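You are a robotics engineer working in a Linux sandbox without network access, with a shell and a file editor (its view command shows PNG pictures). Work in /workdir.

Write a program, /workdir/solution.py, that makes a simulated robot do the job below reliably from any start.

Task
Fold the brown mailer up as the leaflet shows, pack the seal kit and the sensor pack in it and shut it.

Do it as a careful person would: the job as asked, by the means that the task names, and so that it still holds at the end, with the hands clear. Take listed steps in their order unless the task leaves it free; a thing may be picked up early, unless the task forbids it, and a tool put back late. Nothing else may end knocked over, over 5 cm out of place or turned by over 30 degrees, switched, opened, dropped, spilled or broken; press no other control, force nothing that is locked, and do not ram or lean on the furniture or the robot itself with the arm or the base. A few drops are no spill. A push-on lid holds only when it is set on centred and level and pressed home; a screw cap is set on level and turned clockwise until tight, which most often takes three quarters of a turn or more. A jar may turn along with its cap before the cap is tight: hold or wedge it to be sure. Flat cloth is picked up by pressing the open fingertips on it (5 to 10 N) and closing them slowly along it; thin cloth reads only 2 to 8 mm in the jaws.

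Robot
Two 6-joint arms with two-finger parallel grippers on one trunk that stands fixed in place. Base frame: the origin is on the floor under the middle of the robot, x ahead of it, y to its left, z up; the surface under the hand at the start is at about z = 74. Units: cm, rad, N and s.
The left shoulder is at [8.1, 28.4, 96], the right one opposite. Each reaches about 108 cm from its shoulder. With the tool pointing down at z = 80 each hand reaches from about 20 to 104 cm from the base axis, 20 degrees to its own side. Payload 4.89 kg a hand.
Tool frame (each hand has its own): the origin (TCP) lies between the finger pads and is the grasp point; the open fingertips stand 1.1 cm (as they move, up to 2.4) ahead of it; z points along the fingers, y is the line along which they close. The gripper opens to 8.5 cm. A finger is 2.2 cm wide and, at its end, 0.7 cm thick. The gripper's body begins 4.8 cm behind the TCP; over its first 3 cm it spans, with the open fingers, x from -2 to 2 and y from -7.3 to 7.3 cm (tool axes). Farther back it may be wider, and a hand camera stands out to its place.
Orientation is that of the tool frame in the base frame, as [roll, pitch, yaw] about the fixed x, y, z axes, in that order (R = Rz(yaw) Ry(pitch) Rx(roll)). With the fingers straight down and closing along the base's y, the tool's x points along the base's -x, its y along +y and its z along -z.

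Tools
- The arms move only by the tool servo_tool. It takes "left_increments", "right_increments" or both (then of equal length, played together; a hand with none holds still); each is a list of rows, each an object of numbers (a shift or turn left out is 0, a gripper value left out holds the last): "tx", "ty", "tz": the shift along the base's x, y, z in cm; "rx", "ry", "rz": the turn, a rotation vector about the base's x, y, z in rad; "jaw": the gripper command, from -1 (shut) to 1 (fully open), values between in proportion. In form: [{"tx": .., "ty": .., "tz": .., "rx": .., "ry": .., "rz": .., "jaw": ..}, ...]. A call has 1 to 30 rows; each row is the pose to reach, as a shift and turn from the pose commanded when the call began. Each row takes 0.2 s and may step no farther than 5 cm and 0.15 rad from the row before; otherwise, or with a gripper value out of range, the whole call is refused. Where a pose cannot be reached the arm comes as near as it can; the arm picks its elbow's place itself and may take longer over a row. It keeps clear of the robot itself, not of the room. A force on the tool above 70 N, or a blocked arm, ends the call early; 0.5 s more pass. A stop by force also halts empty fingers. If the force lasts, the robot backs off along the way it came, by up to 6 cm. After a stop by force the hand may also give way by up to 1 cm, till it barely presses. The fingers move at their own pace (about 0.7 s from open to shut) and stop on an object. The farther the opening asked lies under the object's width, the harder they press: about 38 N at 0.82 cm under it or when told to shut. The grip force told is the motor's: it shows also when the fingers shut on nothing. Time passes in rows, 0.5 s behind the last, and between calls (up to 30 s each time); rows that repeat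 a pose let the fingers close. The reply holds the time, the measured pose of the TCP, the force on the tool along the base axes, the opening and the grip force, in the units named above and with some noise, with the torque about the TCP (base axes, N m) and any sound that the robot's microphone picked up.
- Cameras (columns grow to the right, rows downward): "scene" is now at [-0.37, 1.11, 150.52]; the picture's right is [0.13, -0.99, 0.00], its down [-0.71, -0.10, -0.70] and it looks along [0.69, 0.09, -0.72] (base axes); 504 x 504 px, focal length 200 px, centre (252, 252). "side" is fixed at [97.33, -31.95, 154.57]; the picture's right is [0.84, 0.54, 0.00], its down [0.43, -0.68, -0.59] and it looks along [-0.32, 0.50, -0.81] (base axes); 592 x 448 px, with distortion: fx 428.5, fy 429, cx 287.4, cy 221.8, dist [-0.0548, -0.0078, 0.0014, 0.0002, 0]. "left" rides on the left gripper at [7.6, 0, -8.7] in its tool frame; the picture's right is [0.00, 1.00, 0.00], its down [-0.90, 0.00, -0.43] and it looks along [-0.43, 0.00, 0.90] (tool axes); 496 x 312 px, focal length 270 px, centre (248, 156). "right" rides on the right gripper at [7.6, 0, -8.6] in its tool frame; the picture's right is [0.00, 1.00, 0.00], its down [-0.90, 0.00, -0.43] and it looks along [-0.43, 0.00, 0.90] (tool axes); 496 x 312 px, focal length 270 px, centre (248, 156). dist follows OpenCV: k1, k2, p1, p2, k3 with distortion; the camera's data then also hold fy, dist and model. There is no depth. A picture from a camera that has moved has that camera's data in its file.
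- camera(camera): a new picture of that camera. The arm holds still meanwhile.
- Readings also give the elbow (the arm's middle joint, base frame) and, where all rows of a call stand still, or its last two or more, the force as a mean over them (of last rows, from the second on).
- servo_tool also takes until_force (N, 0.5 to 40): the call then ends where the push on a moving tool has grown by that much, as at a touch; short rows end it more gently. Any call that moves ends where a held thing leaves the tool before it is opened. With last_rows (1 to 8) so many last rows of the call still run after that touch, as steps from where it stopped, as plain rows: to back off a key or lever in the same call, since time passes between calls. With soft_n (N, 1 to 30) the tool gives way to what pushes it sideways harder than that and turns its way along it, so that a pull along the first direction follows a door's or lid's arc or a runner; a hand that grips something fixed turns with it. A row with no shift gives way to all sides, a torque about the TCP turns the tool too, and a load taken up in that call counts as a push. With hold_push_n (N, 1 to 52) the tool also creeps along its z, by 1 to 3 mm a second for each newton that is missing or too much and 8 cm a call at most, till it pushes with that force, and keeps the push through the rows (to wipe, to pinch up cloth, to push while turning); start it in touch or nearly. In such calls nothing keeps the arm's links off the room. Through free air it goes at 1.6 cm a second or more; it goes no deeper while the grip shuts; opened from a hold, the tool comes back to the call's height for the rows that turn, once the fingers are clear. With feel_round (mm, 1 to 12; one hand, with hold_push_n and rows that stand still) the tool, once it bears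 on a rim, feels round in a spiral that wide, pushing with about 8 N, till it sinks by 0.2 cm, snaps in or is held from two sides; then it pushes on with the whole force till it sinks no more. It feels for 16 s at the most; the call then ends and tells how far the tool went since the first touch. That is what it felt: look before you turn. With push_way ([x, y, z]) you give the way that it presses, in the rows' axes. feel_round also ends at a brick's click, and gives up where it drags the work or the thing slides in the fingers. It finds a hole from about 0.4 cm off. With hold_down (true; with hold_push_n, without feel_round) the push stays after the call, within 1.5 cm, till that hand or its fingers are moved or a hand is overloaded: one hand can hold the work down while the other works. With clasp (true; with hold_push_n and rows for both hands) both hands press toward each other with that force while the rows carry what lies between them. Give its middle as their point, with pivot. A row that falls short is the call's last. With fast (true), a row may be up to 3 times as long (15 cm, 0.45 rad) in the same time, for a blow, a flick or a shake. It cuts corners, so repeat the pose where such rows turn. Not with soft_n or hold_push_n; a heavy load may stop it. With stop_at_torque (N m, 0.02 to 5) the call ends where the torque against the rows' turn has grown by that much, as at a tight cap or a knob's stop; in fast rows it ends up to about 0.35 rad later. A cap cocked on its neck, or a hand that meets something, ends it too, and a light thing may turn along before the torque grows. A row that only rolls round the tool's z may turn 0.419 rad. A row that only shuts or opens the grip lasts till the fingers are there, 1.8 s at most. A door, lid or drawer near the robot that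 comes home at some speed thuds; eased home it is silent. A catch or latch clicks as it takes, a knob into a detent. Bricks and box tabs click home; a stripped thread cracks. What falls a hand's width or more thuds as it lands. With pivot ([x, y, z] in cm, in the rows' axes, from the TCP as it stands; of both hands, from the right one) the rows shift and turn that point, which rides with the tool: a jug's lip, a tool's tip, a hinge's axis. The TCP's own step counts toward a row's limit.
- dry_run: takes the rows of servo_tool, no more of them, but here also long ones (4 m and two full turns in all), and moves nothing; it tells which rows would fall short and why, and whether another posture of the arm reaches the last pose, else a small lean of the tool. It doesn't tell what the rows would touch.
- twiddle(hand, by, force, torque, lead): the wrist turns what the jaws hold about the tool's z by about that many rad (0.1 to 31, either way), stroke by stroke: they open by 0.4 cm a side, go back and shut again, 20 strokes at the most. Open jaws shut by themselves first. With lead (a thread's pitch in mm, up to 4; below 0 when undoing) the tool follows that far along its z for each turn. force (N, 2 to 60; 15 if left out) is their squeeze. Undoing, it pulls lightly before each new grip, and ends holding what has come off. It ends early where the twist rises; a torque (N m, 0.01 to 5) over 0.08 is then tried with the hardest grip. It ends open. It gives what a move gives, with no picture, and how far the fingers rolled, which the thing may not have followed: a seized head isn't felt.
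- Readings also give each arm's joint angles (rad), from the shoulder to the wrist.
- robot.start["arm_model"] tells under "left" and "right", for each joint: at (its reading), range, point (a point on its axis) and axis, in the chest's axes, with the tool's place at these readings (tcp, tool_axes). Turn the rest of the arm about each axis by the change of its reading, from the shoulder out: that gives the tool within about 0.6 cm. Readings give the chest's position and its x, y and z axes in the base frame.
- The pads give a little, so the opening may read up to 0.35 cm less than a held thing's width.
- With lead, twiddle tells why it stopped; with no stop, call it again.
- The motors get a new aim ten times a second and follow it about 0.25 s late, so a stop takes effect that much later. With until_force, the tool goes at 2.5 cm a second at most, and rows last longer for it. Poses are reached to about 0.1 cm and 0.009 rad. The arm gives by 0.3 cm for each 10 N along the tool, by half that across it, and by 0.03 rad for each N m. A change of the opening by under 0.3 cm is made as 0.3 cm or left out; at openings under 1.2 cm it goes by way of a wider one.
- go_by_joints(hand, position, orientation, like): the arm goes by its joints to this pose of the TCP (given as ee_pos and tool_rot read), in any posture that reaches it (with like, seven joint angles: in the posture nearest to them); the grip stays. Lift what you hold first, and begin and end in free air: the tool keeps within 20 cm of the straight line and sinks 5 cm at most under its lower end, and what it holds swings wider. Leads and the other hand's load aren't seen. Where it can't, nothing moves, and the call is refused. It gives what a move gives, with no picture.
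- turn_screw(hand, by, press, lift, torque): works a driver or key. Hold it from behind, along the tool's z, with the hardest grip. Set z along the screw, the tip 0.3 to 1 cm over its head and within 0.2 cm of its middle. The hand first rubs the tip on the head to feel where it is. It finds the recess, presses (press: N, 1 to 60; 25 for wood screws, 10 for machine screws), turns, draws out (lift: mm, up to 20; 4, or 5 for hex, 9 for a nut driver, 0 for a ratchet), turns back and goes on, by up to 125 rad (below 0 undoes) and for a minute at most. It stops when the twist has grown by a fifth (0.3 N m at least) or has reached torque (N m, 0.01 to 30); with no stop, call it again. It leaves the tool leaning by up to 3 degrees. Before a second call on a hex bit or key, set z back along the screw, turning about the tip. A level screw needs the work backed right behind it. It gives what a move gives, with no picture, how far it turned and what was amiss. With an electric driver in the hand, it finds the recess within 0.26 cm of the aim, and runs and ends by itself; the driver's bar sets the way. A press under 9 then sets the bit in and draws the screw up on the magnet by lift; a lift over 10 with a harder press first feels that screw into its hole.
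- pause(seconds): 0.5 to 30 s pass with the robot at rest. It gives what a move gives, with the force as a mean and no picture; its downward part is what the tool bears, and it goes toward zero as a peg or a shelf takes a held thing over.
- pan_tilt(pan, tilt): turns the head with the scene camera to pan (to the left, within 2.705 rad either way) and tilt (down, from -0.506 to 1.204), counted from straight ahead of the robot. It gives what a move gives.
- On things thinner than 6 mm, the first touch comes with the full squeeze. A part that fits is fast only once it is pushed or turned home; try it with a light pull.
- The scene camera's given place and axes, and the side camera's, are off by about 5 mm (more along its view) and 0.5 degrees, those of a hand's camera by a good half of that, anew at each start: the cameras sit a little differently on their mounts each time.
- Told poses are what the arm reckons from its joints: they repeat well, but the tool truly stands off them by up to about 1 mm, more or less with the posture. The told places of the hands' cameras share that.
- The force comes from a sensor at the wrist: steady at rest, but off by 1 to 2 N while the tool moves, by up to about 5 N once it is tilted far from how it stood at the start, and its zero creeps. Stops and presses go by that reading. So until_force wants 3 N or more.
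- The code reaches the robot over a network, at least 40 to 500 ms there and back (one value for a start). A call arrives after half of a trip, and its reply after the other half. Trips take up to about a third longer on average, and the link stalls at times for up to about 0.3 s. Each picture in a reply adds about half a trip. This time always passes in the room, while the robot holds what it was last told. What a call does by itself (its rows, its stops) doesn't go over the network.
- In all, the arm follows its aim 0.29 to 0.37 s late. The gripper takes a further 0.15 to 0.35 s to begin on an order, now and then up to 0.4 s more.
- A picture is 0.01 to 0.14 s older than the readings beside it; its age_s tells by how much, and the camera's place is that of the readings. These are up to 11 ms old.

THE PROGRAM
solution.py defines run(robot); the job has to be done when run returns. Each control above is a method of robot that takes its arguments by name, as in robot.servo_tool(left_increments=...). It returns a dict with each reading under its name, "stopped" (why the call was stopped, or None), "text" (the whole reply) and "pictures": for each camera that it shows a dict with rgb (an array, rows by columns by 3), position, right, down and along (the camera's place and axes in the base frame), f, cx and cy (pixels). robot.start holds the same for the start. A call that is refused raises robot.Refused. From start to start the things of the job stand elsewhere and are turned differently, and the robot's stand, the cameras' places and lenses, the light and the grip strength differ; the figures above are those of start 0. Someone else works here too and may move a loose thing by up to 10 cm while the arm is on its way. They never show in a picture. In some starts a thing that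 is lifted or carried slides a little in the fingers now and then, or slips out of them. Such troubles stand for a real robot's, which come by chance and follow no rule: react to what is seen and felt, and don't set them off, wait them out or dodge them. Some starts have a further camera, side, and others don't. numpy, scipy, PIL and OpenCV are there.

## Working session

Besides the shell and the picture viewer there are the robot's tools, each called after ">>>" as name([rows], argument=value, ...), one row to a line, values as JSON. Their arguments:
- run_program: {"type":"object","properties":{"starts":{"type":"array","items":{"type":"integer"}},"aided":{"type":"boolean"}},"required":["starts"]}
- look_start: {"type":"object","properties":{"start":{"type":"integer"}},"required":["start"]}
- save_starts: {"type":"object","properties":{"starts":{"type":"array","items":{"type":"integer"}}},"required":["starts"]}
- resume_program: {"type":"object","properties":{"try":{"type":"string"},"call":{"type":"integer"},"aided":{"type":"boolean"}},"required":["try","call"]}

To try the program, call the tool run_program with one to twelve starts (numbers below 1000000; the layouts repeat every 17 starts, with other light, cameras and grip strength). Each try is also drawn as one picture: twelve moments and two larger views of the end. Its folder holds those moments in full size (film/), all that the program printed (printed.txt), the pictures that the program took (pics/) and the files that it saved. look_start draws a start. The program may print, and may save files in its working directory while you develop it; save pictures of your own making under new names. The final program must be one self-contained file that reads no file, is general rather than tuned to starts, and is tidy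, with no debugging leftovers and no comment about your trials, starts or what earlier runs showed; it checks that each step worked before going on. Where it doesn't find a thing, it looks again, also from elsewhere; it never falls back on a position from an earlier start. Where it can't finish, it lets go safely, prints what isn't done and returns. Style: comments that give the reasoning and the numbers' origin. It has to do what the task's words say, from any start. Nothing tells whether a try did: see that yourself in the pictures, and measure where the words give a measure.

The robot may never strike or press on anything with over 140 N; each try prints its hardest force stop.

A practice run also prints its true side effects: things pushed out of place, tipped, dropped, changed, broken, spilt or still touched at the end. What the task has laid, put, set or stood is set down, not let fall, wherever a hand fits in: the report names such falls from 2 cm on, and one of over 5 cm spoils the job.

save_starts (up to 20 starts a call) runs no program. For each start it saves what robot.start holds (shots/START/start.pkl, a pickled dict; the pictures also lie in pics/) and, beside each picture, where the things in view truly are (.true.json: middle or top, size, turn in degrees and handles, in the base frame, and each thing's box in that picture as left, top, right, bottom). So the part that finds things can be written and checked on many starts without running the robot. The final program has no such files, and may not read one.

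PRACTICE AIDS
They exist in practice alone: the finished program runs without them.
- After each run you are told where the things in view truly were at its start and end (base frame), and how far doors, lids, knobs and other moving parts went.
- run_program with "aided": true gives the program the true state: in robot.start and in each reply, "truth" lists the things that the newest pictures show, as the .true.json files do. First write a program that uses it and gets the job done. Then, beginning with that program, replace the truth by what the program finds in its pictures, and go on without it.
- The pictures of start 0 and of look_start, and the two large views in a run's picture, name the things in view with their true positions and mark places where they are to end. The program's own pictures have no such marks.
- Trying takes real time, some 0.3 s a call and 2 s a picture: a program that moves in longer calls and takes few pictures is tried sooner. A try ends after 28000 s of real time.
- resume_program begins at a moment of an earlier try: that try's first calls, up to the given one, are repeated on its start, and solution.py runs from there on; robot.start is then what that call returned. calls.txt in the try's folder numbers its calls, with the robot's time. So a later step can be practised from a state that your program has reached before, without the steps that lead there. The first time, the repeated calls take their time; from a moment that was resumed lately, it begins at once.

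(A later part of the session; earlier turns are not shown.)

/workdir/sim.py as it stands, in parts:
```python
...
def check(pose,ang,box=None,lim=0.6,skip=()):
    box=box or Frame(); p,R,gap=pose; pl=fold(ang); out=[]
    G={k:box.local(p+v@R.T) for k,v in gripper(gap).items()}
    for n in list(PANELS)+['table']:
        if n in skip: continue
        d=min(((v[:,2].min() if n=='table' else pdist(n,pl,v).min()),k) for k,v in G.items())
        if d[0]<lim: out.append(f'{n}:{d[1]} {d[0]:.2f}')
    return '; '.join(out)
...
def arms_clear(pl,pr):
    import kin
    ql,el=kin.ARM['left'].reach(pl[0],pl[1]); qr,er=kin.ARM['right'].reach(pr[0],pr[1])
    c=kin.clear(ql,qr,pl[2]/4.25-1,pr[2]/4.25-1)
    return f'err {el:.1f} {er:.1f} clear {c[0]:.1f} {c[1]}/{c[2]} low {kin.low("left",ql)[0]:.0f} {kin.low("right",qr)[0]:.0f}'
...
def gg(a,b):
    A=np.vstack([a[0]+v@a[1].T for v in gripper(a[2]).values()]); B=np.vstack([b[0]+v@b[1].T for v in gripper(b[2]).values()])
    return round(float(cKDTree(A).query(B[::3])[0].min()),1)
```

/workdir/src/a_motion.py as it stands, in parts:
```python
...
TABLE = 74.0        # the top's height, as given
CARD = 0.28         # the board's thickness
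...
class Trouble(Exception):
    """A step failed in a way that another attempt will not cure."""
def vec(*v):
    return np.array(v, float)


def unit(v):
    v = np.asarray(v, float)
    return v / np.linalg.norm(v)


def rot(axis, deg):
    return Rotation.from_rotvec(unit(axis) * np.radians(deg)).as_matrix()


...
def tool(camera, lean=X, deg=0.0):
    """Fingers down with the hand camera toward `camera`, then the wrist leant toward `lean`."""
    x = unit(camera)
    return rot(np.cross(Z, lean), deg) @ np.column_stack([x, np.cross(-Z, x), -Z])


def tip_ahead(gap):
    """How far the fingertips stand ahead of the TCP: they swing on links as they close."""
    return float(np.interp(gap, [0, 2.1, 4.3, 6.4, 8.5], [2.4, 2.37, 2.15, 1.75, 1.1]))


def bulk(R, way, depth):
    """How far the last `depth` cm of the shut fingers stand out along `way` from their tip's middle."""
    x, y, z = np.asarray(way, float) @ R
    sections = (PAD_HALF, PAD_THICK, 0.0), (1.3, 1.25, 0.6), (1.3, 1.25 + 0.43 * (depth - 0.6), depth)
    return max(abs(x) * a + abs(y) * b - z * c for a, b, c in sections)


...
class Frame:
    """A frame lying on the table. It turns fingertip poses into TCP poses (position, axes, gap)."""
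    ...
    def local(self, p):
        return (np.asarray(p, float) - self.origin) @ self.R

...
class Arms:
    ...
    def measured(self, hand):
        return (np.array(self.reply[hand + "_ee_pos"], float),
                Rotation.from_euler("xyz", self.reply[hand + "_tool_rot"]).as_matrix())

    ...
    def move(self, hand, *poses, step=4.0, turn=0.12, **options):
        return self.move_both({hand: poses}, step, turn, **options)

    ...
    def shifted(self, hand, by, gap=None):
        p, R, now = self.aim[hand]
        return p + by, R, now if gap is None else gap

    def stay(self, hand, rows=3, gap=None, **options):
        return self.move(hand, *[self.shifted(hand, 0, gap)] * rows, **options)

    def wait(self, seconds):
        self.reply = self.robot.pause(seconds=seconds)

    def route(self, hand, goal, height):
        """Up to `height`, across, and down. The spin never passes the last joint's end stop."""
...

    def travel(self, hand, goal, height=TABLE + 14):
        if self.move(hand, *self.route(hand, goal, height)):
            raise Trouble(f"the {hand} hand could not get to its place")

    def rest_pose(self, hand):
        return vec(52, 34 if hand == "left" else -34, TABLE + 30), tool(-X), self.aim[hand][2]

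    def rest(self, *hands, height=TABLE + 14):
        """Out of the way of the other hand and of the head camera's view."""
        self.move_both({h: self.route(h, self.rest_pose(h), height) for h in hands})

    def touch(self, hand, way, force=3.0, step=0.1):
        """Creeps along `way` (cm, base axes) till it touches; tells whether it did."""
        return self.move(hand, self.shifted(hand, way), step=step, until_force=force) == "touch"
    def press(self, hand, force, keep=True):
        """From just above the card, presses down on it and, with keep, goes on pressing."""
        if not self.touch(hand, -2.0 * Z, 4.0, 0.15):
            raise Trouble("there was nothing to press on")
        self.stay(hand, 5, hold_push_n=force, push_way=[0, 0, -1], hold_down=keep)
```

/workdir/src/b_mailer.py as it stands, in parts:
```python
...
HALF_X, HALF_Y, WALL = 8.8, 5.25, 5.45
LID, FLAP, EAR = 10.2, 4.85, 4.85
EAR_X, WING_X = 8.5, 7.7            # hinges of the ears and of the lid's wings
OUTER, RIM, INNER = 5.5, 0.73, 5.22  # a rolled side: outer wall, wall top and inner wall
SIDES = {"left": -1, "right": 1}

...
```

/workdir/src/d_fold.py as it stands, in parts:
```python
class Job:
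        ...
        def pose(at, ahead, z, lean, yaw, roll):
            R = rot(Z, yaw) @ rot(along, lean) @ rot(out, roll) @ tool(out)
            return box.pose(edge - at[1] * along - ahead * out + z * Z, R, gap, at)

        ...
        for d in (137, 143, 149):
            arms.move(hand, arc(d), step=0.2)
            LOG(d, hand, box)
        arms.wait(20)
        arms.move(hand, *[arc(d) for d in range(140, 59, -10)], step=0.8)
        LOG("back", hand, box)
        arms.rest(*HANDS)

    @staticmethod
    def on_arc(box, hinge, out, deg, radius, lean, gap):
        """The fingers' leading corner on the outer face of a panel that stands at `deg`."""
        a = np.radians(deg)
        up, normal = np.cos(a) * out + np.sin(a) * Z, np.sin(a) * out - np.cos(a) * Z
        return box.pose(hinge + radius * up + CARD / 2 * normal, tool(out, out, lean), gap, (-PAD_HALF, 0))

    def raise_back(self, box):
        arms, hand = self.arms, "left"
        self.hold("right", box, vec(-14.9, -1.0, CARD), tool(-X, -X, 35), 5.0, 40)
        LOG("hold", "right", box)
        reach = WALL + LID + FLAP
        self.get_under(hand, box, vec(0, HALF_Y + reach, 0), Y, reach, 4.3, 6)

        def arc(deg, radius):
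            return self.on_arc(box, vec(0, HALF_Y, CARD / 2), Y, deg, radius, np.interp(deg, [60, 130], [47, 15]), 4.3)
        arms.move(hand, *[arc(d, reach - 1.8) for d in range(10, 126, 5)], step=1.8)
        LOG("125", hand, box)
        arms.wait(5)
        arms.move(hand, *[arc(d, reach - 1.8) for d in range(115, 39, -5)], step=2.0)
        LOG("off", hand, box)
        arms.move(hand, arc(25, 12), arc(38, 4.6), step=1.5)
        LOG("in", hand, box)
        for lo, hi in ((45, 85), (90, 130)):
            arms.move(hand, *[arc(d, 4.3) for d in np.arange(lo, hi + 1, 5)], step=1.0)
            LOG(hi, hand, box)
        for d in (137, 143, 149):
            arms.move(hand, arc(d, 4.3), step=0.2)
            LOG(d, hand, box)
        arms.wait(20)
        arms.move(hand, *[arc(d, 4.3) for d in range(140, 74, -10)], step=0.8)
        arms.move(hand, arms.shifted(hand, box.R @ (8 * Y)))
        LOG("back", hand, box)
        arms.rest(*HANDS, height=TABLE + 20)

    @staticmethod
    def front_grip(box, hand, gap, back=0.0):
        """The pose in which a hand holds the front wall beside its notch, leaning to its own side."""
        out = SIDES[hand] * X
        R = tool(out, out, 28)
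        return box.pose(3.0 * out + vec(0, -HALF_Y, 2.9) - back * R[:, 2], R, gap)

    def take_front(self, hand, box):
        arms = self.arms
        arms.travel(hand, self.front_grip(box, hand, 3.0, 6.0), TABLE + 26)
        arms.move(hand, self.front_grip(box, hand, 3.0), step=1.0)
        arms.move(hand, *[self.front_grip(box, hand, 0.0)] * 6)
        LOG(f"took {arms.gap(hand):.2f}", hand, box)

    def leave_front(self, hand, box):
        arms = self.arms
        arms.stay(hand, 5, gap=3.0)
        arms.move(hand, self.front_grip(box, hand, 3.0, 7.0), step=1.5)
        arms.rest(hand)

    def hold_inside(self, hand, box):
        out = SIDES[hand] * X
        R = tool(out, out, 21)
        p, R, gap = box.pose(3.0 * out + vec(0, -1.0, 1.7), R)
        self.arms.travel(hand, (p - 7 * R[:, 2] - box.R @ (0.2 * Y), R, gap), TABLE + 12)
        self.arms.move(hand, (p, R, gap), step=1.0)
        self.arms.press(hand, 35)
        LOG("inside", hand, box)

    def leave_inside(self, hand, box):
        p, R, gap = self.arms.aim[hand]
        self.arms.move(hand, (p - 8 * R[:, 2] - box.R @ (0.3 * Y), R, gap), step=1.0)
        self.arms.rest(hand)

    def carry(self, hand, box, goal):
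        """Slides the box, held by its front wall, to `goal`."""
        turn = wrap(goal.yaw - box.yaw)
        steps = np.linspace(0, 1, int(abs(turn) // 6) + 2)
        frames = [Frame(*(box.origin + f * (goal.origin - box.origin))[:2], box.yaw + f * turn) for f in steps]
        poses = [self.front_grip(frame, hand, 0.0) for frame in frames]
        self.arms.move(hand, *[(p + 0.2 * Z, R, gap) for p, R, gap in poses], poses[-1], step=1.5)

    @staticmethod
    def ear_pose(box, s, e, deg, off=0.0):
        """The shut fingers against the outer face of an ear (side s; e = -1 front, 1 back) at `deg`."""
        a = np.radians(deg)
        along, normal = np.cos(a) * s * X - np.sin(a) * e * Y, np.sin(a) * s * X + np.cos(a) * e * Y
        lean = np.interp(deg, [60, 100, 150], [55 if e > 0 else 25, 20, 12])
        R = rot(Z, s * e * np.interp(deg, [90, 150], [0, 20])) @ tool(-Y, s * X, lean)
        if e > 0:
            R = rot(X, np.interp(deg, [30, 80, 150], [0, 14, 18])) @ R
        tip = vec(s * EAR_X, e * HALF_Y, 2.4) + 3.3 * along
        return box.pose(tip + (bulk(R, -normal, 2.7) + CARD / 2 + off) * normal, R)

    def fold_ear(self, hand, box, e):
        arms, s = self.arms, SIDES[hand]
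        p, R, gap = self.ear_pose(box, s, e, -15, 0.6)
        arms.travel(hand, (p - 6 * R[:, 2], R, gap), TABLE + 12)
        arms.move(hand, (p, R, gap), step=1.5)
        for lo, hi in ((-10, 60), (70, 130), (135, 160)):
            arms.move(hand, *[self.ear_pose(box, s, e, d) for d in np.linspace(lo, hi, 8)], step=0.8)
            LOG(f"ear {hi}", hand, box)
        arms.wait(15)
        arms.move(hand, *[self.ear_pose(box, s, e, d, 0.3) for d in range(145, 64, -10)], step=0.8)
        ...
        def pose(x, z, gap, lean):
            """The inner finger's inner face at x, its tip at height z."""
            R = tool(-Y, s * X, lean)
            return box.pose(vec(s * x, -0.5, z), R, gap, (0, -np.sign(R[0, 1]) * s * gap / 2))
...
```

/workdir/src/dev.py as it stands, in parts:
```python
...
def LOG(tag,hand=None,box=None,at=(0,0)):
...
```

```bash
cd /workdir
python3 - <<'E'
p='src/a_motion.py'; s=open(p).read()
old=s[s.index("    def travel(self"):s.index("    def rest_pose")]
new='''    def travel(self, hand, goal, height=TABLE + 14):
        if self.move(hand, *self.route(hand, goal, height), goal):
            raise Trouble(f"the {hand} hand could not get to its place")
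        if np.linalg.norm(self.measured(hand)[0] - goal[0]) > 0.2:
            self.settle(hand)
            self.move(hand, goal, goal)

    def settle(self, hand):
        """In free air, takes the measured pose as the commanded one: a press leaves them apart."""
        self.stay(hand, 2)
        self.aim[hand] = *self.measured(hand), self.aim[hand][2]

'''
s=s.replace(old,new)
s+='''
    def release(self, hand, way=Z):
        """Ends a press. The aim lies up to 1.5 cm deeper than the hand, so it backs off by more."""
        self.move(hand, self.shifted(hand, 3.0 * unit(way)), step=0.6)
        self.settle(hand)
'''
open(p,'w').write(s)
p='src/d_fold.py'; s=open(p).read()
s=s.replace("+ 3.3 * along\n        return box.pose(tip + (bulk","+ 3.15 * along\n        return box.pose(tip + (bulk")
s+='''
    @staticmethod
    def rim_pose(box, hand, up=0.0):
        out = SIDES[hand] * X
        return box.pose((HALF_X + CARD / 2) * out + vec(0, -0.8, TOP + up), tool(out, out, 27), 4.0, (-0.45, 0))

    def hold_rim(self, hand, box):
        self.arms.travel(hand, self.rim_pose(box, hand, 1.0), TABLE + 14)
        self.arms.press(hand, 30)
        LOG("rim", hand, box, (-0.45, 0))

    @staticmethod
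    def wing_pose(box, s, deg, off=0.0):
        a = np.radians(deg)
        along, normal = np.cos(a) * s * X - np.sin(a) * Y, np.sin(a) * s * X + np.cos(a) * Y
        R = tool(-Y, s * X, np.interp(deg, [45, 90, 155], [55, 42, 18]))
        R = rot(X, np.interp(deg, [60, 155], [0, 26])) @ rot(Z, s * np.interp(deg, [90, 155], [0, 10])) @ R
        tip = vec(s * WING_X, HALF_Y, 9.2) + 3.2 * along
        return box.pose(tip + (bulk(R, -normal, 2.7) + CARD / 2 + off) * normal, R)

    def fold_wing(self, hand, box):
        arms, s = self.arms, SIDES[hand]
        p, R, gap = self.wing_pose(box, s, -10, 0.6)
        arms.travel(hand, (p - 6 * R[:, 2], R, gap), TABLE + 16)
        arms.move(hand, (p, R, gap), step=1.5)
        for lo, hi in ((-5, 60), (70, 130), (135, 165)):
            arms.move(hand, *[self.wing_pose(box, s, d) for d in np.linspace(lo, hi, 8)], step=0.8)
            LOG(f"wing {hi}", hand, box)
        arms.wait(15)
        arms.move(hand, *[self.wing_pose(box, s, d, 0.3) for d in range(150, 69, -10)], step=0.8)
        arms.move(hand, arms.shifted(hand, box.R @ vec(s * 4, 0, 2)), step=1.5)
        LOG("wing off", hand, box)

    @staticmethod
    def lid_line(lid, flap):
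        """The flap's crease, and the ways along the lid and along the flap, at these angles."""
        up, on = rot(X, lid) @ Z, rot(X, lid + flap) @ Z
        return vec(0, HALF_Y, WALL + CARD / 2) + LID * up, up, on

    def flap_grip(self, box, hand, lid, flap, gap, back=0.0):
        crease, _, on = self.lid_line(lid, flap)
        out = SIDES[hand] * X
        return box.pose(crease + 1.0 * out + (1.6 + back) * on, rot(X, lid + flap) @ tool(out), gap)

    def crease_flap(self, hand, box):
        arms = self.arms
        arms.travel(hand, self.flap_grip(box, hand, 0, 0, 7.0, 5.0), TABLE + 27)
        arms.move(hand, self.flap_grip(box, hand, 0, 0, 7.0), step=1.0)
        arms.stay(hand, 6, gap=0.0)
        LOG(f"flap held {arms.gap(hand):.2f}", hand, box)
        for lo, hi in ((0, 50), (55, 100)):
            arms.move(hand, *[self.flap_grip(box, hand, -0.18 * d, d, 0.0) for d in range(lo, hi + 1, 5)])
            LOG(f"flap {hi}", hand, box)
        arms.wait(2)
        arms.move(hand, *[self.flap_grip(box, hand, -0.18 * d, d, 0.0) for d in range(95, 49, -5)])
        arms.stay(hand, 5, gap=4.0)
        arms.move(hand, self.flap_grip(box, hand, -9, 50, 4.0, 6.0), step=1.5)
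        LOG("flap off", hand, box)

    def tuck_pose(self, box, hand, lid, flap, off=0.0):
        """One fingertip on the flap's outer face and, once it is bent enough, the other on the lid."""
        crease, up, on = self.lid_line(lid, flap)
        gap, out = 4.0, SIDES[hand] * X
        tip = crease + 3.2 * on + (CARD / 2 + off) * np.cross(on, X)
        depth = CARD / 2 - (tip - crease) @ np.cross(up, X)
        lean = max(lid - np.degrees(np.arccos(min(depth / gap, 1.0))), -5.0)
        R = rot(X, lean) @ tool(out)
        return box.pose(tip, R, gap, (0, -np.sign(R[1, 1]) * gap / 2))

    def shut_lid(self, hand, box):
        arms = self.arms
        arms.travel(hand, self.tuck_pose(box, hand, -8, 42, 1.5), TABLE + 27)
        path = [(-8, 45), (8, 70), (22, 95), (34, 111), (50, 113), (60, 113), (67, 111)]
        for (l0, f0), (l1, f1) in zip(path, path[1:]):
            arms.move(hand, *[self.tuck_pose(box, hand, l0 + k * (l1 - l0), f0 + k * (f1 - f0)) for k in np.linspace(0, 1, 6)], step=0.6)
            LOG(f"tuck {l1} {f1}", hand, box)
        p, R, gap = arms.aim[hand]
        back = np.sign((box.R.T @ R)[1, 1])
        tip = box.local(p + R @ vec(0, back * gap / 2, tip_ahead(gap)))
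        R = box.R.T @ R
        arms.move(hand, *[box.pose(tip, R, g, (0, back * g / 2)) for g in (5, 6, 7, 8, 8)])
        LOG("opened", hand, box)
        for lid in (75, 83, 88, 91):
            crease, up, _ = self.lid_line(lid, 90)
            arms.move(hand, box.pose(crease - 3.5 * up + CARD / 2 * np.cross(up, X), R, 8, (0, back * 4)), step=0.3)
            LOG(f"lid {lid}", hand, box)
        arms.wait(20)
        LOG("held", hand, box)
        arms.move(hand, arms.shifted(hand, 5 * Z), step=0.5)
        LOG("lid off", hand, box)
'''
open(p,'w').write(s)
p='src/b_mailer.py'; s=open(p).read()
s=s.replace('SIDES = {','TOP = OUTER + CARD                   # height of a rolled side\nSIDES = {')
open(p,'w').write(s)
E
cat > /tmp/e.py <<'E'
from sim import *
T={'front':89,'back':89}
for sd in SIDES:
    for k in ('front ear','back ear','outer','rim','inner'): T[sd+' '+k]=90
J=Job.__new__(Job)
for bx in (55,74):
 box=Frame(bx,0,-90); H=J.rim_pose(box,'left')
 print('rim',check(H,{**T,'left wing':90,'lid':60},box,1) if bx<60 else '')
 for d in (-10,20,45,70,90,110,135,165):
    P=J.wing_pose(box,1,d); print(d,check(P,{**T,'right wing':d},box,.8) if bx<60 else '',gg(P,H),arms_clear(H,P))
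 W={**T,'left wing':92,'right wing':92}
 for d in (0,50,100):
    P=J.flap_grip(box,'right',-.18*d,d,.3); print('f',d,check(P,{**W,'lid':-.18*d+1,'flap':d},box,.8) if bx<60 else '',gg(P,H),arms_clear(H,P))
 for l,f in [(-8, 45), (8, 70), (22, 95), (34, 111), (50, 113), (60, 113), (67, 111)]:
    P=J.tuck_pose(box,'right',l,f); print('t',l,f,round(np.degrees(np.arcsin((box.R.T@P[1])[1,2]))),check(P,{**W,'lid':l+1,'flap':f},box,.8) if bx<60 else '',gg(P,H),arms_clear(H,P))
E
python3 /tmp/e.py
```

```text
rim lid:fing+ 0.85; left front ear:pad- 0.53; left back ear:pad+ 0.98; left wing:pad- 0.52; left outer:pad+ 0.17; left rim:pad+ 0.07; left inner:pad- 0.46
-10 right wing:fing+ 0.10 19.3 err 0.0 0.0 clear 20.2 fa/fa low 11 12
20 right wing:fing+ -0.12 19.6 err 0.0 0.0 clear 20.4 fa/fa low 11 12
45 right wing:fing+ -0.13 19.1 err 0.0 0.0 clear 19.8 fa/fa low 11 12
70 right wing:fing+ -0.06 18.0 err 0.0 0.0 clear 18.5 fa/fa low 11 13
90 right wing:fing+ -0.00 16.6 err 0.0 0.0 clear 17.0 fa/fa low 11 14
110 right wing:fing+ 0.06 15.8 err 0.0 0.0 clear 16.2 fa/fa low 11 15
135 right wing:fing+ 0.13 14.3 err 0.0 0.0 clear 13.6 box/kn low 11 15
165 lid:fing- 0.69; right wing:pad- 0.16 11.4 err 0.0 0.0 clear 10.8 box/kn low 11 15
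f 0 flap:pad- -0.09 9.9 err 0.0 0.0 clear 10.7 box/fa low 11 16
f 50 flap:pad- -0.06 8.4 err 0.0 0.0 clear 8.3 box/box low 11 16
f 100 flap:pad- -0.00 5.9 err 0.0 0.0 clear 6.1 box/box low 11 3
t -8 45 -5 flap:fing+ -0.09 9.2 err 0.0 0.0 clear 9.9 box/fa low 11 16
t 8 70 -5 lid:pad- 0.78; flap:pad+ -0.10 8.3 err 0.0 0.0 clear 8.6 box/fa low 11 16
t 22 95 -5 lid:pad- 0.14; flap:pad+ 0.04 7.5 err 0.0 0.0 clear 7.3 box/box low 11 16
t 34 111 -3 lid:pad- -0.08; flap:pad+ 0.08 6.5 err 0.0 0.0 clear 6.0 box/box low 11 16
t 50 113 12 lid:pad- -0.06; flap:pad+ 0.09 5.7 err 0.0 0.0 clear 5.6 box/box low 11 16
t 60 113 22 lid:pad- -0.05; flap:pad+ 0.09 5.5 err 0.0 0.0 clear 6.2 box/box low 11 15
t 67 111 30 front:pad+ 0.49; lid:pad- -0.04; flap:pad+ 0.10 6.1 err 0.0 0.0 clear 7.2 box/box low 11 13
rim 
-10  19.3 err 0.0 0.0 clear 20.2 fa/fa low 11 12
20  19.6 err 0.0 0.0 clear 20.4 fa/fa low 11 12
45  19.1 err 0.0 0.0 clear 19.8 fa/fa low 11 12
70  18.0 err 0.0 0.0 clear 18.5 fa/fa low 11 13
90  16.6 err 0.0 0.0 clear 17.0 fa/fa low 11 14
110  15.8 err 0.0 0.0 clear 16.2 fa/fa low 11 15
135  14.3 err 0.0 0.0 clear 13.6 box/kn low 11 15
165  11.4 err 0.0 0.0 clear 10.8 box/kn low 11 15
f 0  9.9 err 0.0 0.0 clear 10.7 box/fa low 11 16
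f 50  8.4 err 0.0 0.0 clear 8.3 box/box low 11 16
f 100  5.9 err 0.0 0.0 clear 6.1 box/box low 11 3
t -8 45 -5  9.2 err 0.0 0.0 clear 9.9 box/fa low 11 16
t 8 70 -5  8.3 err 0.0 0.0 clear 8.6 box/fa low 11 16
t 22 95 -5  7.5 err 0.0 0.0 clear 7.3 box/box low 11 16
t 34 111 -3  6.5 err 0.0 0.0 clear 6.0 box/box low 11 16
t 50 113 12  5.7 err 0.0 0.0 clear 5.6 box/box low 11 16
t 60 113 22  5.5 err 0.0 0.0 clear 6.2 box/box low 11 15
t 67 111 30  6.1 err 0.0 0.0 clear 7.2 box/box low 11 13
```

```bash
cd /workdir && cat src/a_motion.py
```

```text
import cv2
import numpy as np
from scipy.spatial.transform import Rotation

HANDS = ("left", "right")
X, Y, Z = np.eye(3)
TABLE = 74.0        # the top's height, as given
CARD = 0.28         # the board's thickness
PAD_HALF = 1.1      # half a finger's width
PAD_THICK = 0.7     # a finger's thickness at its end


class Trouble(Exception):
    """A step failed in a way that another attempt will not cure."""


def vec(*v):
    return np.array(v, float)


def unit(v):
    v = np.asarray(v, float)
    return v / np.linalg.norm(v)


def rot(axis, deg):
    return Rotation.from_rotvec(unit(axis) * np.radians(deg)).as_matrix()


def rotvec(R):
    return Rotation.from_matrix(R).as_rotvec()


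def wrap(deg):
    return (deg + 180.0) % 360.0 - 180.0


def heading(deg):
    return vec(np.cos(np.radians(deg)), np.sin(np.radians(deg)), 0)


def tool(camera, lean=X, deg=0.0):
    """Fingers down with the hand camera toward `camera`, then the wrist leant toward `lean`."""
    x = unit(camera)
    return rot(np.cross(Z, lean), deg) @ np.column_stack([x, np.cross(-Z, x), -Z])


def tip_ahead(gap):
    """How far the fingertips stand ahead of the TCP: they swing on links as they close."""
    return float(np.interp(gap, [0, 2.1, 4.3, 6.4, 8.5], [2.4, 2.37, 2.15, 1.75, 1.1]))


def bulk(R, way, depth):
    """How far the last `depth` cm of the shut fingers stand out along `way` from their tip's middle."""
    x, y, z = np.asarray(way, float) @ R
    sections = (PAD_HALF, PAD_THICK, 0.0), (1.3, 1.25, 0.6), (1.3, 1.25 + 0.43 * (depth - 0.6), depth)
    return max(abs(x) * a + abs(y) * b - z * c for a, b, c in sections)


def split_turn(R):
    """An orientation as a lean (rotation vector) after a spin (deg) from 'camera toward the robot'."""
    axis = np.cross(-Z, R[:, 2])
    lean = axis / max(np.linalg.norm(axis), 1e-9) * np.arccos(np.clip(-R[2, 2], -1, 1))
    x = Rotation.from_rotvec(-lean).apply(R[:, 0])
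    return lean, np.degrees(np.arctan2(-x[1], -x[0]))


def join_turn(lean, spin):
    return Rotation.from_rotvec(lean).as_matrix() @ tool(-heading(spin))


class Frame:
    """A frame lying on the table. It turns fingertip poses into TCP poses (position, axes, gap)."""

    def __init__(self, x=0.0, y=0.0, yaw=0.0):
        self.origin, self.yaw, self.R = vec(x, y, TABLE), yaw, rot(Z, yaw)

    def world(self, p):
        return self.origin + np.asarray(p, float) @ self.R.T

    def local(self, p):
        return (np.asarray(p, float) - self.origin) @ self.R

    def pose(self, p, R, gap=0.0, at=(0.0, 0.0)):
        """The pose that puts the point `at` (tool x, y) of the fingertips' end plane on p."""
        return self.world(p - R @ vec(*at, tip_ahead(gap))), self.R @ R, gap


class Arms:
    """Both arms, commanded by absolute poses."""

    def __init__(self, robot):
        self.robot = robot
        self.reply = robot.start
        self.aim = {h: (*self.measured(h), self.gap(h)) for h in HANDS}

    def measured(self, hand):
        return (np.array(self.reply[hand + "_ee_pos"], float),
                Rotation.from_euler("xyz", self.reply[hand + "_tool_rot"]).as_matrix())

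    def gap(self, hand):
        return float(np.clip(self.reply[hand + "_finger_gap"], 0, 8.5))

    def force(self, hand):
        return np.array(self.reply.get(hand + "_mean force", self.reply[hand + "_contact_force"]), float)

    def tip(self, hand, at=(0.0, 0.0)):
        p, R = self.measured(hand)
        return p + R @ vec(*at, tip_ahead(self.gap(hand)))

    def rows(self, hand, poses, step, turn):
        """Poses joined by straight lines, in rows of at most `step` cm and `turn` rad."""
        p0, R0, gap0 = self.aim[hand]
        out = []
        for p, R, gap in poses:
            w = rotvec(R @ R0.T)
            n = int(max(1, np.ceil(np.linalg.norm(p - p0) / step), np.ceil(np.linalg.norm(w) / turn)))
            for f in np.arange(1, n + 1) / n:
                out.append((p0 + f * (p - p0), Rotation.from_rotvec(f * w).as_matrix() @ R0, gap))
            p0, R0, gap0 = p, R, gap
        return out

    def increments(self, hand, rows):
        p0, R0, _ = self.aim[hand]
        keys = ("tx", "ty", "tz", "rx", "ry", "rz", "jaw")
        return [dict(zip(keys, map(float, [*(p - p0), *rotvec(R @ R0.T), np.clip(gap / 4.25 - 1, -1, 1)])))
                for p, R, gap in rows]

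    def move(self, hand, *poses, step=4.0, turn=0.12, **options):
        return self.move_both({hand: poses}, step, turn, **options)

    def move_both(self, paths, step=4.0, turn=0.12, **options):
        """Runs the paths. Returns None, 'touch' (until_force was met), 'short' or 'stopped'."""
        todo = {h: self.rows(h, poses, step, turn) for h, poses in paths.items()}
        for _ in range(60):
            n = min(30, max(len(rows) for rows in todo.values()))
            now = {h: (rows + rows[-1:] * n)[:n] for h, rows in todo.items()}
            self.reply = self.robot.servo_tool(
                **{h + "_increments": self.increments(h, rows) for h, rows in now.items()}, **options)
            why = self.reply["stopped"] or ""
            short = any("out of reach" in key for key in self.reply)
            exact = not (why or short or "hold_push_n" in options)
            for h, rows in now.items():
                self.aim[h] = rows[-1] if exact else (*self.measured(h), rows[-1][2])
            if "held thing" in why:
                # Card that lay against both fingers counts as held, so its leaving ends a call.
                n = int(why.split("row ")[1].split()[0].strip(":,")) - 1
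                todo = {h: self.rows(h, rows[n:] or rows[-1:], step, turn) for h, rows in todo.items()}
                continue
            if why:
                return "touch" if "as much as was asked" in why else "stopped"
            if short:
                return "short"
            if all(len(rows) <= n for rows in todo.values()):
                return None
            todo = {h: rows[n:] or rows[-1:] for h, rows in todo.items()}
        return "stopped"

    def shifted(self, hand, by, gap=None):
        p, R, now = self.aim[hand]
        return p + by, R, now if gap is None else gap

    def stay(self, hand, rows=3, gap=None, **options):
        return self.move(hand, *[self.shifted(hand, 0, gap)] * rows, **options)

    def wait(self, seconds):
        self.reply = self.robot.pause(seconds=seconds)

    def route(self, hand, goal, height):
        """Up to `height`, across, and down. The spin never passes the last joint's end stop."""
        (p0, R0, gap0), (p1, R1, gap1) = self.aim[hand], goal
        a, b = vec(*p0[:2], max(p0[2], height)), vec(*p1[:2], max(p1[2], height))
        (lean0, spin0), (lean1, spin1) = split_turn(R0), split_turn(R1)
        n = int(1 + (abs(spin1 - spin0) + np.degrees(np.linalg.norm(lean1 - lean0))) // 20)
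        across = [(a + f * (b - a), join_turn(lean0 + f * (lean1 - lean0), spin0 + f * (spin1 - spin0)), gap1)
                  for f in np.arange(1, n + 1) / n]
        return [(a, R0, gap0)] + across + [goal]

    def travel(self, hand, goal, height=TABLE + 14):
        if self.move(hand, *self.route(hand, goal, height), goal):
            raise Trouble(f"the {hand} hand could not get to its place")
        if np.linalg.norm(self.measured(hand)[0] - goal[0]) > 0.2:
            self.settle(hand)
            self.move(hand, goal, goal)

    def settle(self, hand):
        """In free air, takes the measured pose as the commanded one: a press leaves them apart."""
        self.stay(hand, 2)
        self.aim[hand] = *self.measured(hand), self.aim[hand][2]

    def rest_pose(self, hand):
        return vec(52, 34 if hand == "left" else -34, TABLE + 30), tool(-X), self.aim[hand][2]

    def rest(self, *hands, height=TABLE + 14):
        """Out of the way of the other hand and of the head camera's view."""
        self.move_both({h: self.route(h, self.rest_pose(h), height) for h in hands})

    def touch(self, hand, way, force=3.0, step=0.1):
        """Creeps along `way` (cm, base axes) till it touches; tells whether it did."""
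        return self.move(hand, self.shifted(hand, way), step=step, until_force=force) == "touch"

    def press(self, hand, force, keep=True):
        """From just above the card, presses down on it and, with keep, goes on pressing."""
        if not self.touch(hand, -2.0 * Z, 4.0, 0.15):
            raise Trouble("there was nothing to press on")
        self.stay(hand, 5, hold_push_n=force, push_way=[0, 0, -1], hold_down=keep)

    def release(self, hand, way=Z):
        """Ends a press. The aim lies up to 1.5 cm deeper than the hand, so it backs off by more."""
        self.move(hand, self.shifted(hand, 3.0 * unit(way)), step=0.6)
        self.settle(hand)
```

```bash
cd /workdir && cat src/b_mailer.py && cat src/dev.py && cat build.py && cat t.py
```

```text
# The blank, in the mailer's frame: x along its length, y toward the lid, origin mid-base. The
# sizes were measured on it in hand camera pictures; hinges lie at half the board's thickness.
HALF_X, HALF_Y, WALL = 8.8, 5.25, 5.45
LID, FLAP, EAR = 10.2, 4.85, 4.85
EAR_X, WING_X = 8.5, 7.7            # hinges of the ears and of the lid's wings
OUTER, RIM, INNER = 5.5, 0.73, 5.22  # a rolled side: outer wall, wall top and inner wall
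TOP = OUTER + CARD                   # height of a rolled side
SIDES = {"left": -1, "right": 1}


def blank():
    """Panels as name: (parent, a point of the hinge, the way away from it, flat outline)."""
    def mirrored(half):
        return half + [(-x, y) for x, y in half[::-1]]

    def strip(x0, x1, y):
        return [(x0, -y), (x1, -y), (x1, y), (x0, y)]
    top = HALF_Y + WALL
    notch = [(1.1 * np.cos(a), -top + 1.1 * np.sin(a)) for a in np.radians([0, 30, 60, 85])]
    panels = {
        "base": (None, (0, 0), X, strip(-HALF_X, HALF_X, HALF_Y)),
        "front": ("base", (0, -HALF_Y), -Y, mirrored([(EAR_X, -HALF_Y), (EAR_X, -top)] + notch)),
        "back": ("base", (0, HALF_Y), Y, mirrored([(EAR_X, HALF_Y), (EAR_X, top)])),
        "lid": ("back", (0, top), Y, mirrored([(WING_X, top), (WING_X, top + LID)])),
        "flap": ("lid", (0, top + LID), Y, mirrored([(7.2, 20.9), (7.2, 24.0), (6.7, 25.25), (5.5, 25.75)])),
    }
    rim, inner, end = HALF_X + OUTER, HALF_X + OUTER + RIM, HALF_X + OUTER + RIM + INNER
    ear = [(EAR_X, 5.6), (EAR_X + EAR, 5.6), (EAR_X + EAR, 8.95), (10.8, 10.4), (EAR_X, 10.5)]
    tabbed = [(inner, 4.9), (end, 4.6), (end, 3.6), (end + 0.3, 3.4), (end + 0.3, 2.0), (end, 1.8)]
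    wing = [(WING_X, 11.0), (9.3, 11.5), (10, 12), (11, 13.2), (12.25, 15), (12.25, 18.5), (WING_X, 20.2)]
    for side, s in SIDES.items():
        for name, parent, hinge, outline in (
                ("front ear", "front", EAR_X, [(x, -y) for x, y in ear]),
                ("back ear", "back", EAR_X, ear),
                ("wing", "lid", WING_X, wing),
                ("outer", "base", HALF_X, strip(HALF_X, rim, 5.4)),
                ("rim", side + " outer", rim, strip(rim, inner, 4.9)),
                ("inner", side + " rim", inner, tabbed + [(x, -y) for x, y in tabbed[::-1]])):
            panels[f"{side} {name}"] = (parent, (s * hinge, 0), s * X, [(s * x, y) for x, y in outline])
    return panels


PANELS = blank()


def fold(angles):
    """Each panel's (R, t), which takes its flat points to their place at these angles (deg)."""
    placed = {}
    for name, (parent, hinge, out, _) in PANELS.items():
        R0, t0 = placed.get(parent, (np.eye(3), np.zeros(3)))
        pivot, R = vec(*hinge, CARD / 2), rot(np.cross(out, Z), angles.get(name, 0.0))
        placed[name] = R0 @ R, t0 + R0 @ (pivot - R @ pivot)
    return placed

import pickle
np.set_printoptions(suppress=True,linewidth=200)
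SHORT={'front wall':'F','back wall':'B','lid':'Lid','tuck flap':'T'}
for a_,b_ in (('left','l'),('right','r')):
    SHORT.update({a_+' front ear':b_+'fe',a_+' back ear':b_+'be',a_+' outer wall':b_+'O',a_+' wall top':b_+'W',a_+' inner wall':b_+'I',a_+' lid wing':b_+'G'})
ORDER=['F','B','Lid','T','lG','rG','lfe','lbe','lO','lW','lI','rfe','rbe','rO','rW','rI']
class Spy:
    def __init__(s,robot): s.r=robot; s.start=robot.start; s.Refused=robot.Refused; s.n=0; s.last=robot.start; s.truth={}; s.fresh=set(); s.note(robot.start); s.joints=[]
    def note(s,r):
        if 'truth' in r:
            s.fresh=set()
            for t in r['truth']:
                k=SHORT.get(t['name'][13:],t['name']); s.truth[k]=t; s.fresh.add(k)
    def __getattr__(s,name):
        def f(**kw):
            r=getattr(s.r,name)(**kw)
            if name=='dry_run': return r
            s.n+=1; s.note(r)
            if 'left_ee_pos' in r:
                s.last=r; s.joints.append((s.n,r['left_joint angles'],r['right_joint angles'],r['left_finger_gap'],r['right_finger_gap']))
            if r.get('stopped') and 'as much as' not in r['stopped'] and 'held thing' not in r['stopped']: print(s.n,'STOP',r['stopped'][:130])
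            if r.get('stopped') and 'held thing' in r['stopped']: print(s.n,'ht',end='; ')
            for k,v in r.items():
                if 'out of reach' in k: print(s.n,'SHORT',k[:5],v[:110])
                if 'sound' in k or 'heard' in k or 'micro' in k: print(s.n,k,v)
            return r
        return f
SPY=None; JOB=None
def true_box():
    t=SPY.truth['brown mailer']; m=Frame(t['centre'][0],t['centre'][1],t['yaw'])
    # the told yaw is whole degrees: refine it from the hinges' places
    loc={'lO':(-8.8,0),'rO':(8.8,0),'F':(0,-5.25),'B':(0,5.25)}
    num=den=0
    for k,p in loc.items():
        if k in SPY.fresh:
            q=m.local(SPY.truth[k]['pivot'])[:2]; num+=p[0]*q[1]-p[1]*q[0]; den+=p[0]**2+p[1]**2
    if den: m=Frame(*m.origin[:2],m.yaw+np.clip(np.degrees(num/den),-.5,.5))
    return m
def LOG(tag,hand=None,box=None,at=(0,0)):
    s=f'{SPY.n} {tag}'
    if hand:
        a=JOB.arms; s+=f" {hand[0]}{box.local(a.tip(hand,at)).round(2)} F{(np.array(a.reply[hand+'_contact_force'])@box.R).round(1)}"
    T=SPY.truth
    if 'brown mailer' in T:
        t=T['brown mailer']
        s+=f" M{box.local(t['centre'])[:2].round(1)} {wrap(t['yaw']-box.yaw):.0f}" if box else f" M{t['centre']} {t['yaw']}"
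        if t['tilt']: s+=f" tilt{t['tilt']}"
        s+=' '+' '.join(f"{k}{T[k]['now']:.0f}"+('' if k in SPY.fresh else '?') for k in ORDER if k in T and abs(T[k]['now'])>=1.5)
    print(s)
def run(robot):
    global SPY,JOB
    SPY=Spy(robot); JOB=Job(SPY)
    try: trial(JOB)
    finally: pickle.dump(SPY.joints,open('joints.pkl','wb'))
def ANG(k): return SPY.truth[k]['now']
import sys,glob
parts=sorted(glob.glob('/workdir/src/[a-z]_*.py'))
s=''.join(open(p).read() for p in parts)
if len(sys.argv)>1: s+=open('/workdir/src/dev.py').read()+open(sys.argv[1]).read()
open('/workdir/solution.py','w').write(s)
compile(s,'solution.py','exec')
def trial(job):
    a=job.arms
    box=true_box()
    job.roll_side('right',box)
    a.rest('right'); job.leave_inside('left',box); LOG('right done')
    if ANG('rO')<80: return
    box=true_box(); job.hold_inside('right',box)
    job.fold_ear('left',box,-1); job.fold_ear('left',box,1); a.rest('left'); LOG('ears','left',box)
    box=true_box(); job.raise_side('left',box)
    if ANG('lO')<30: return
    job.roll_side('left',box)
    a.rest('left'); job.leave_inside('right',box); LOG('left done')
```

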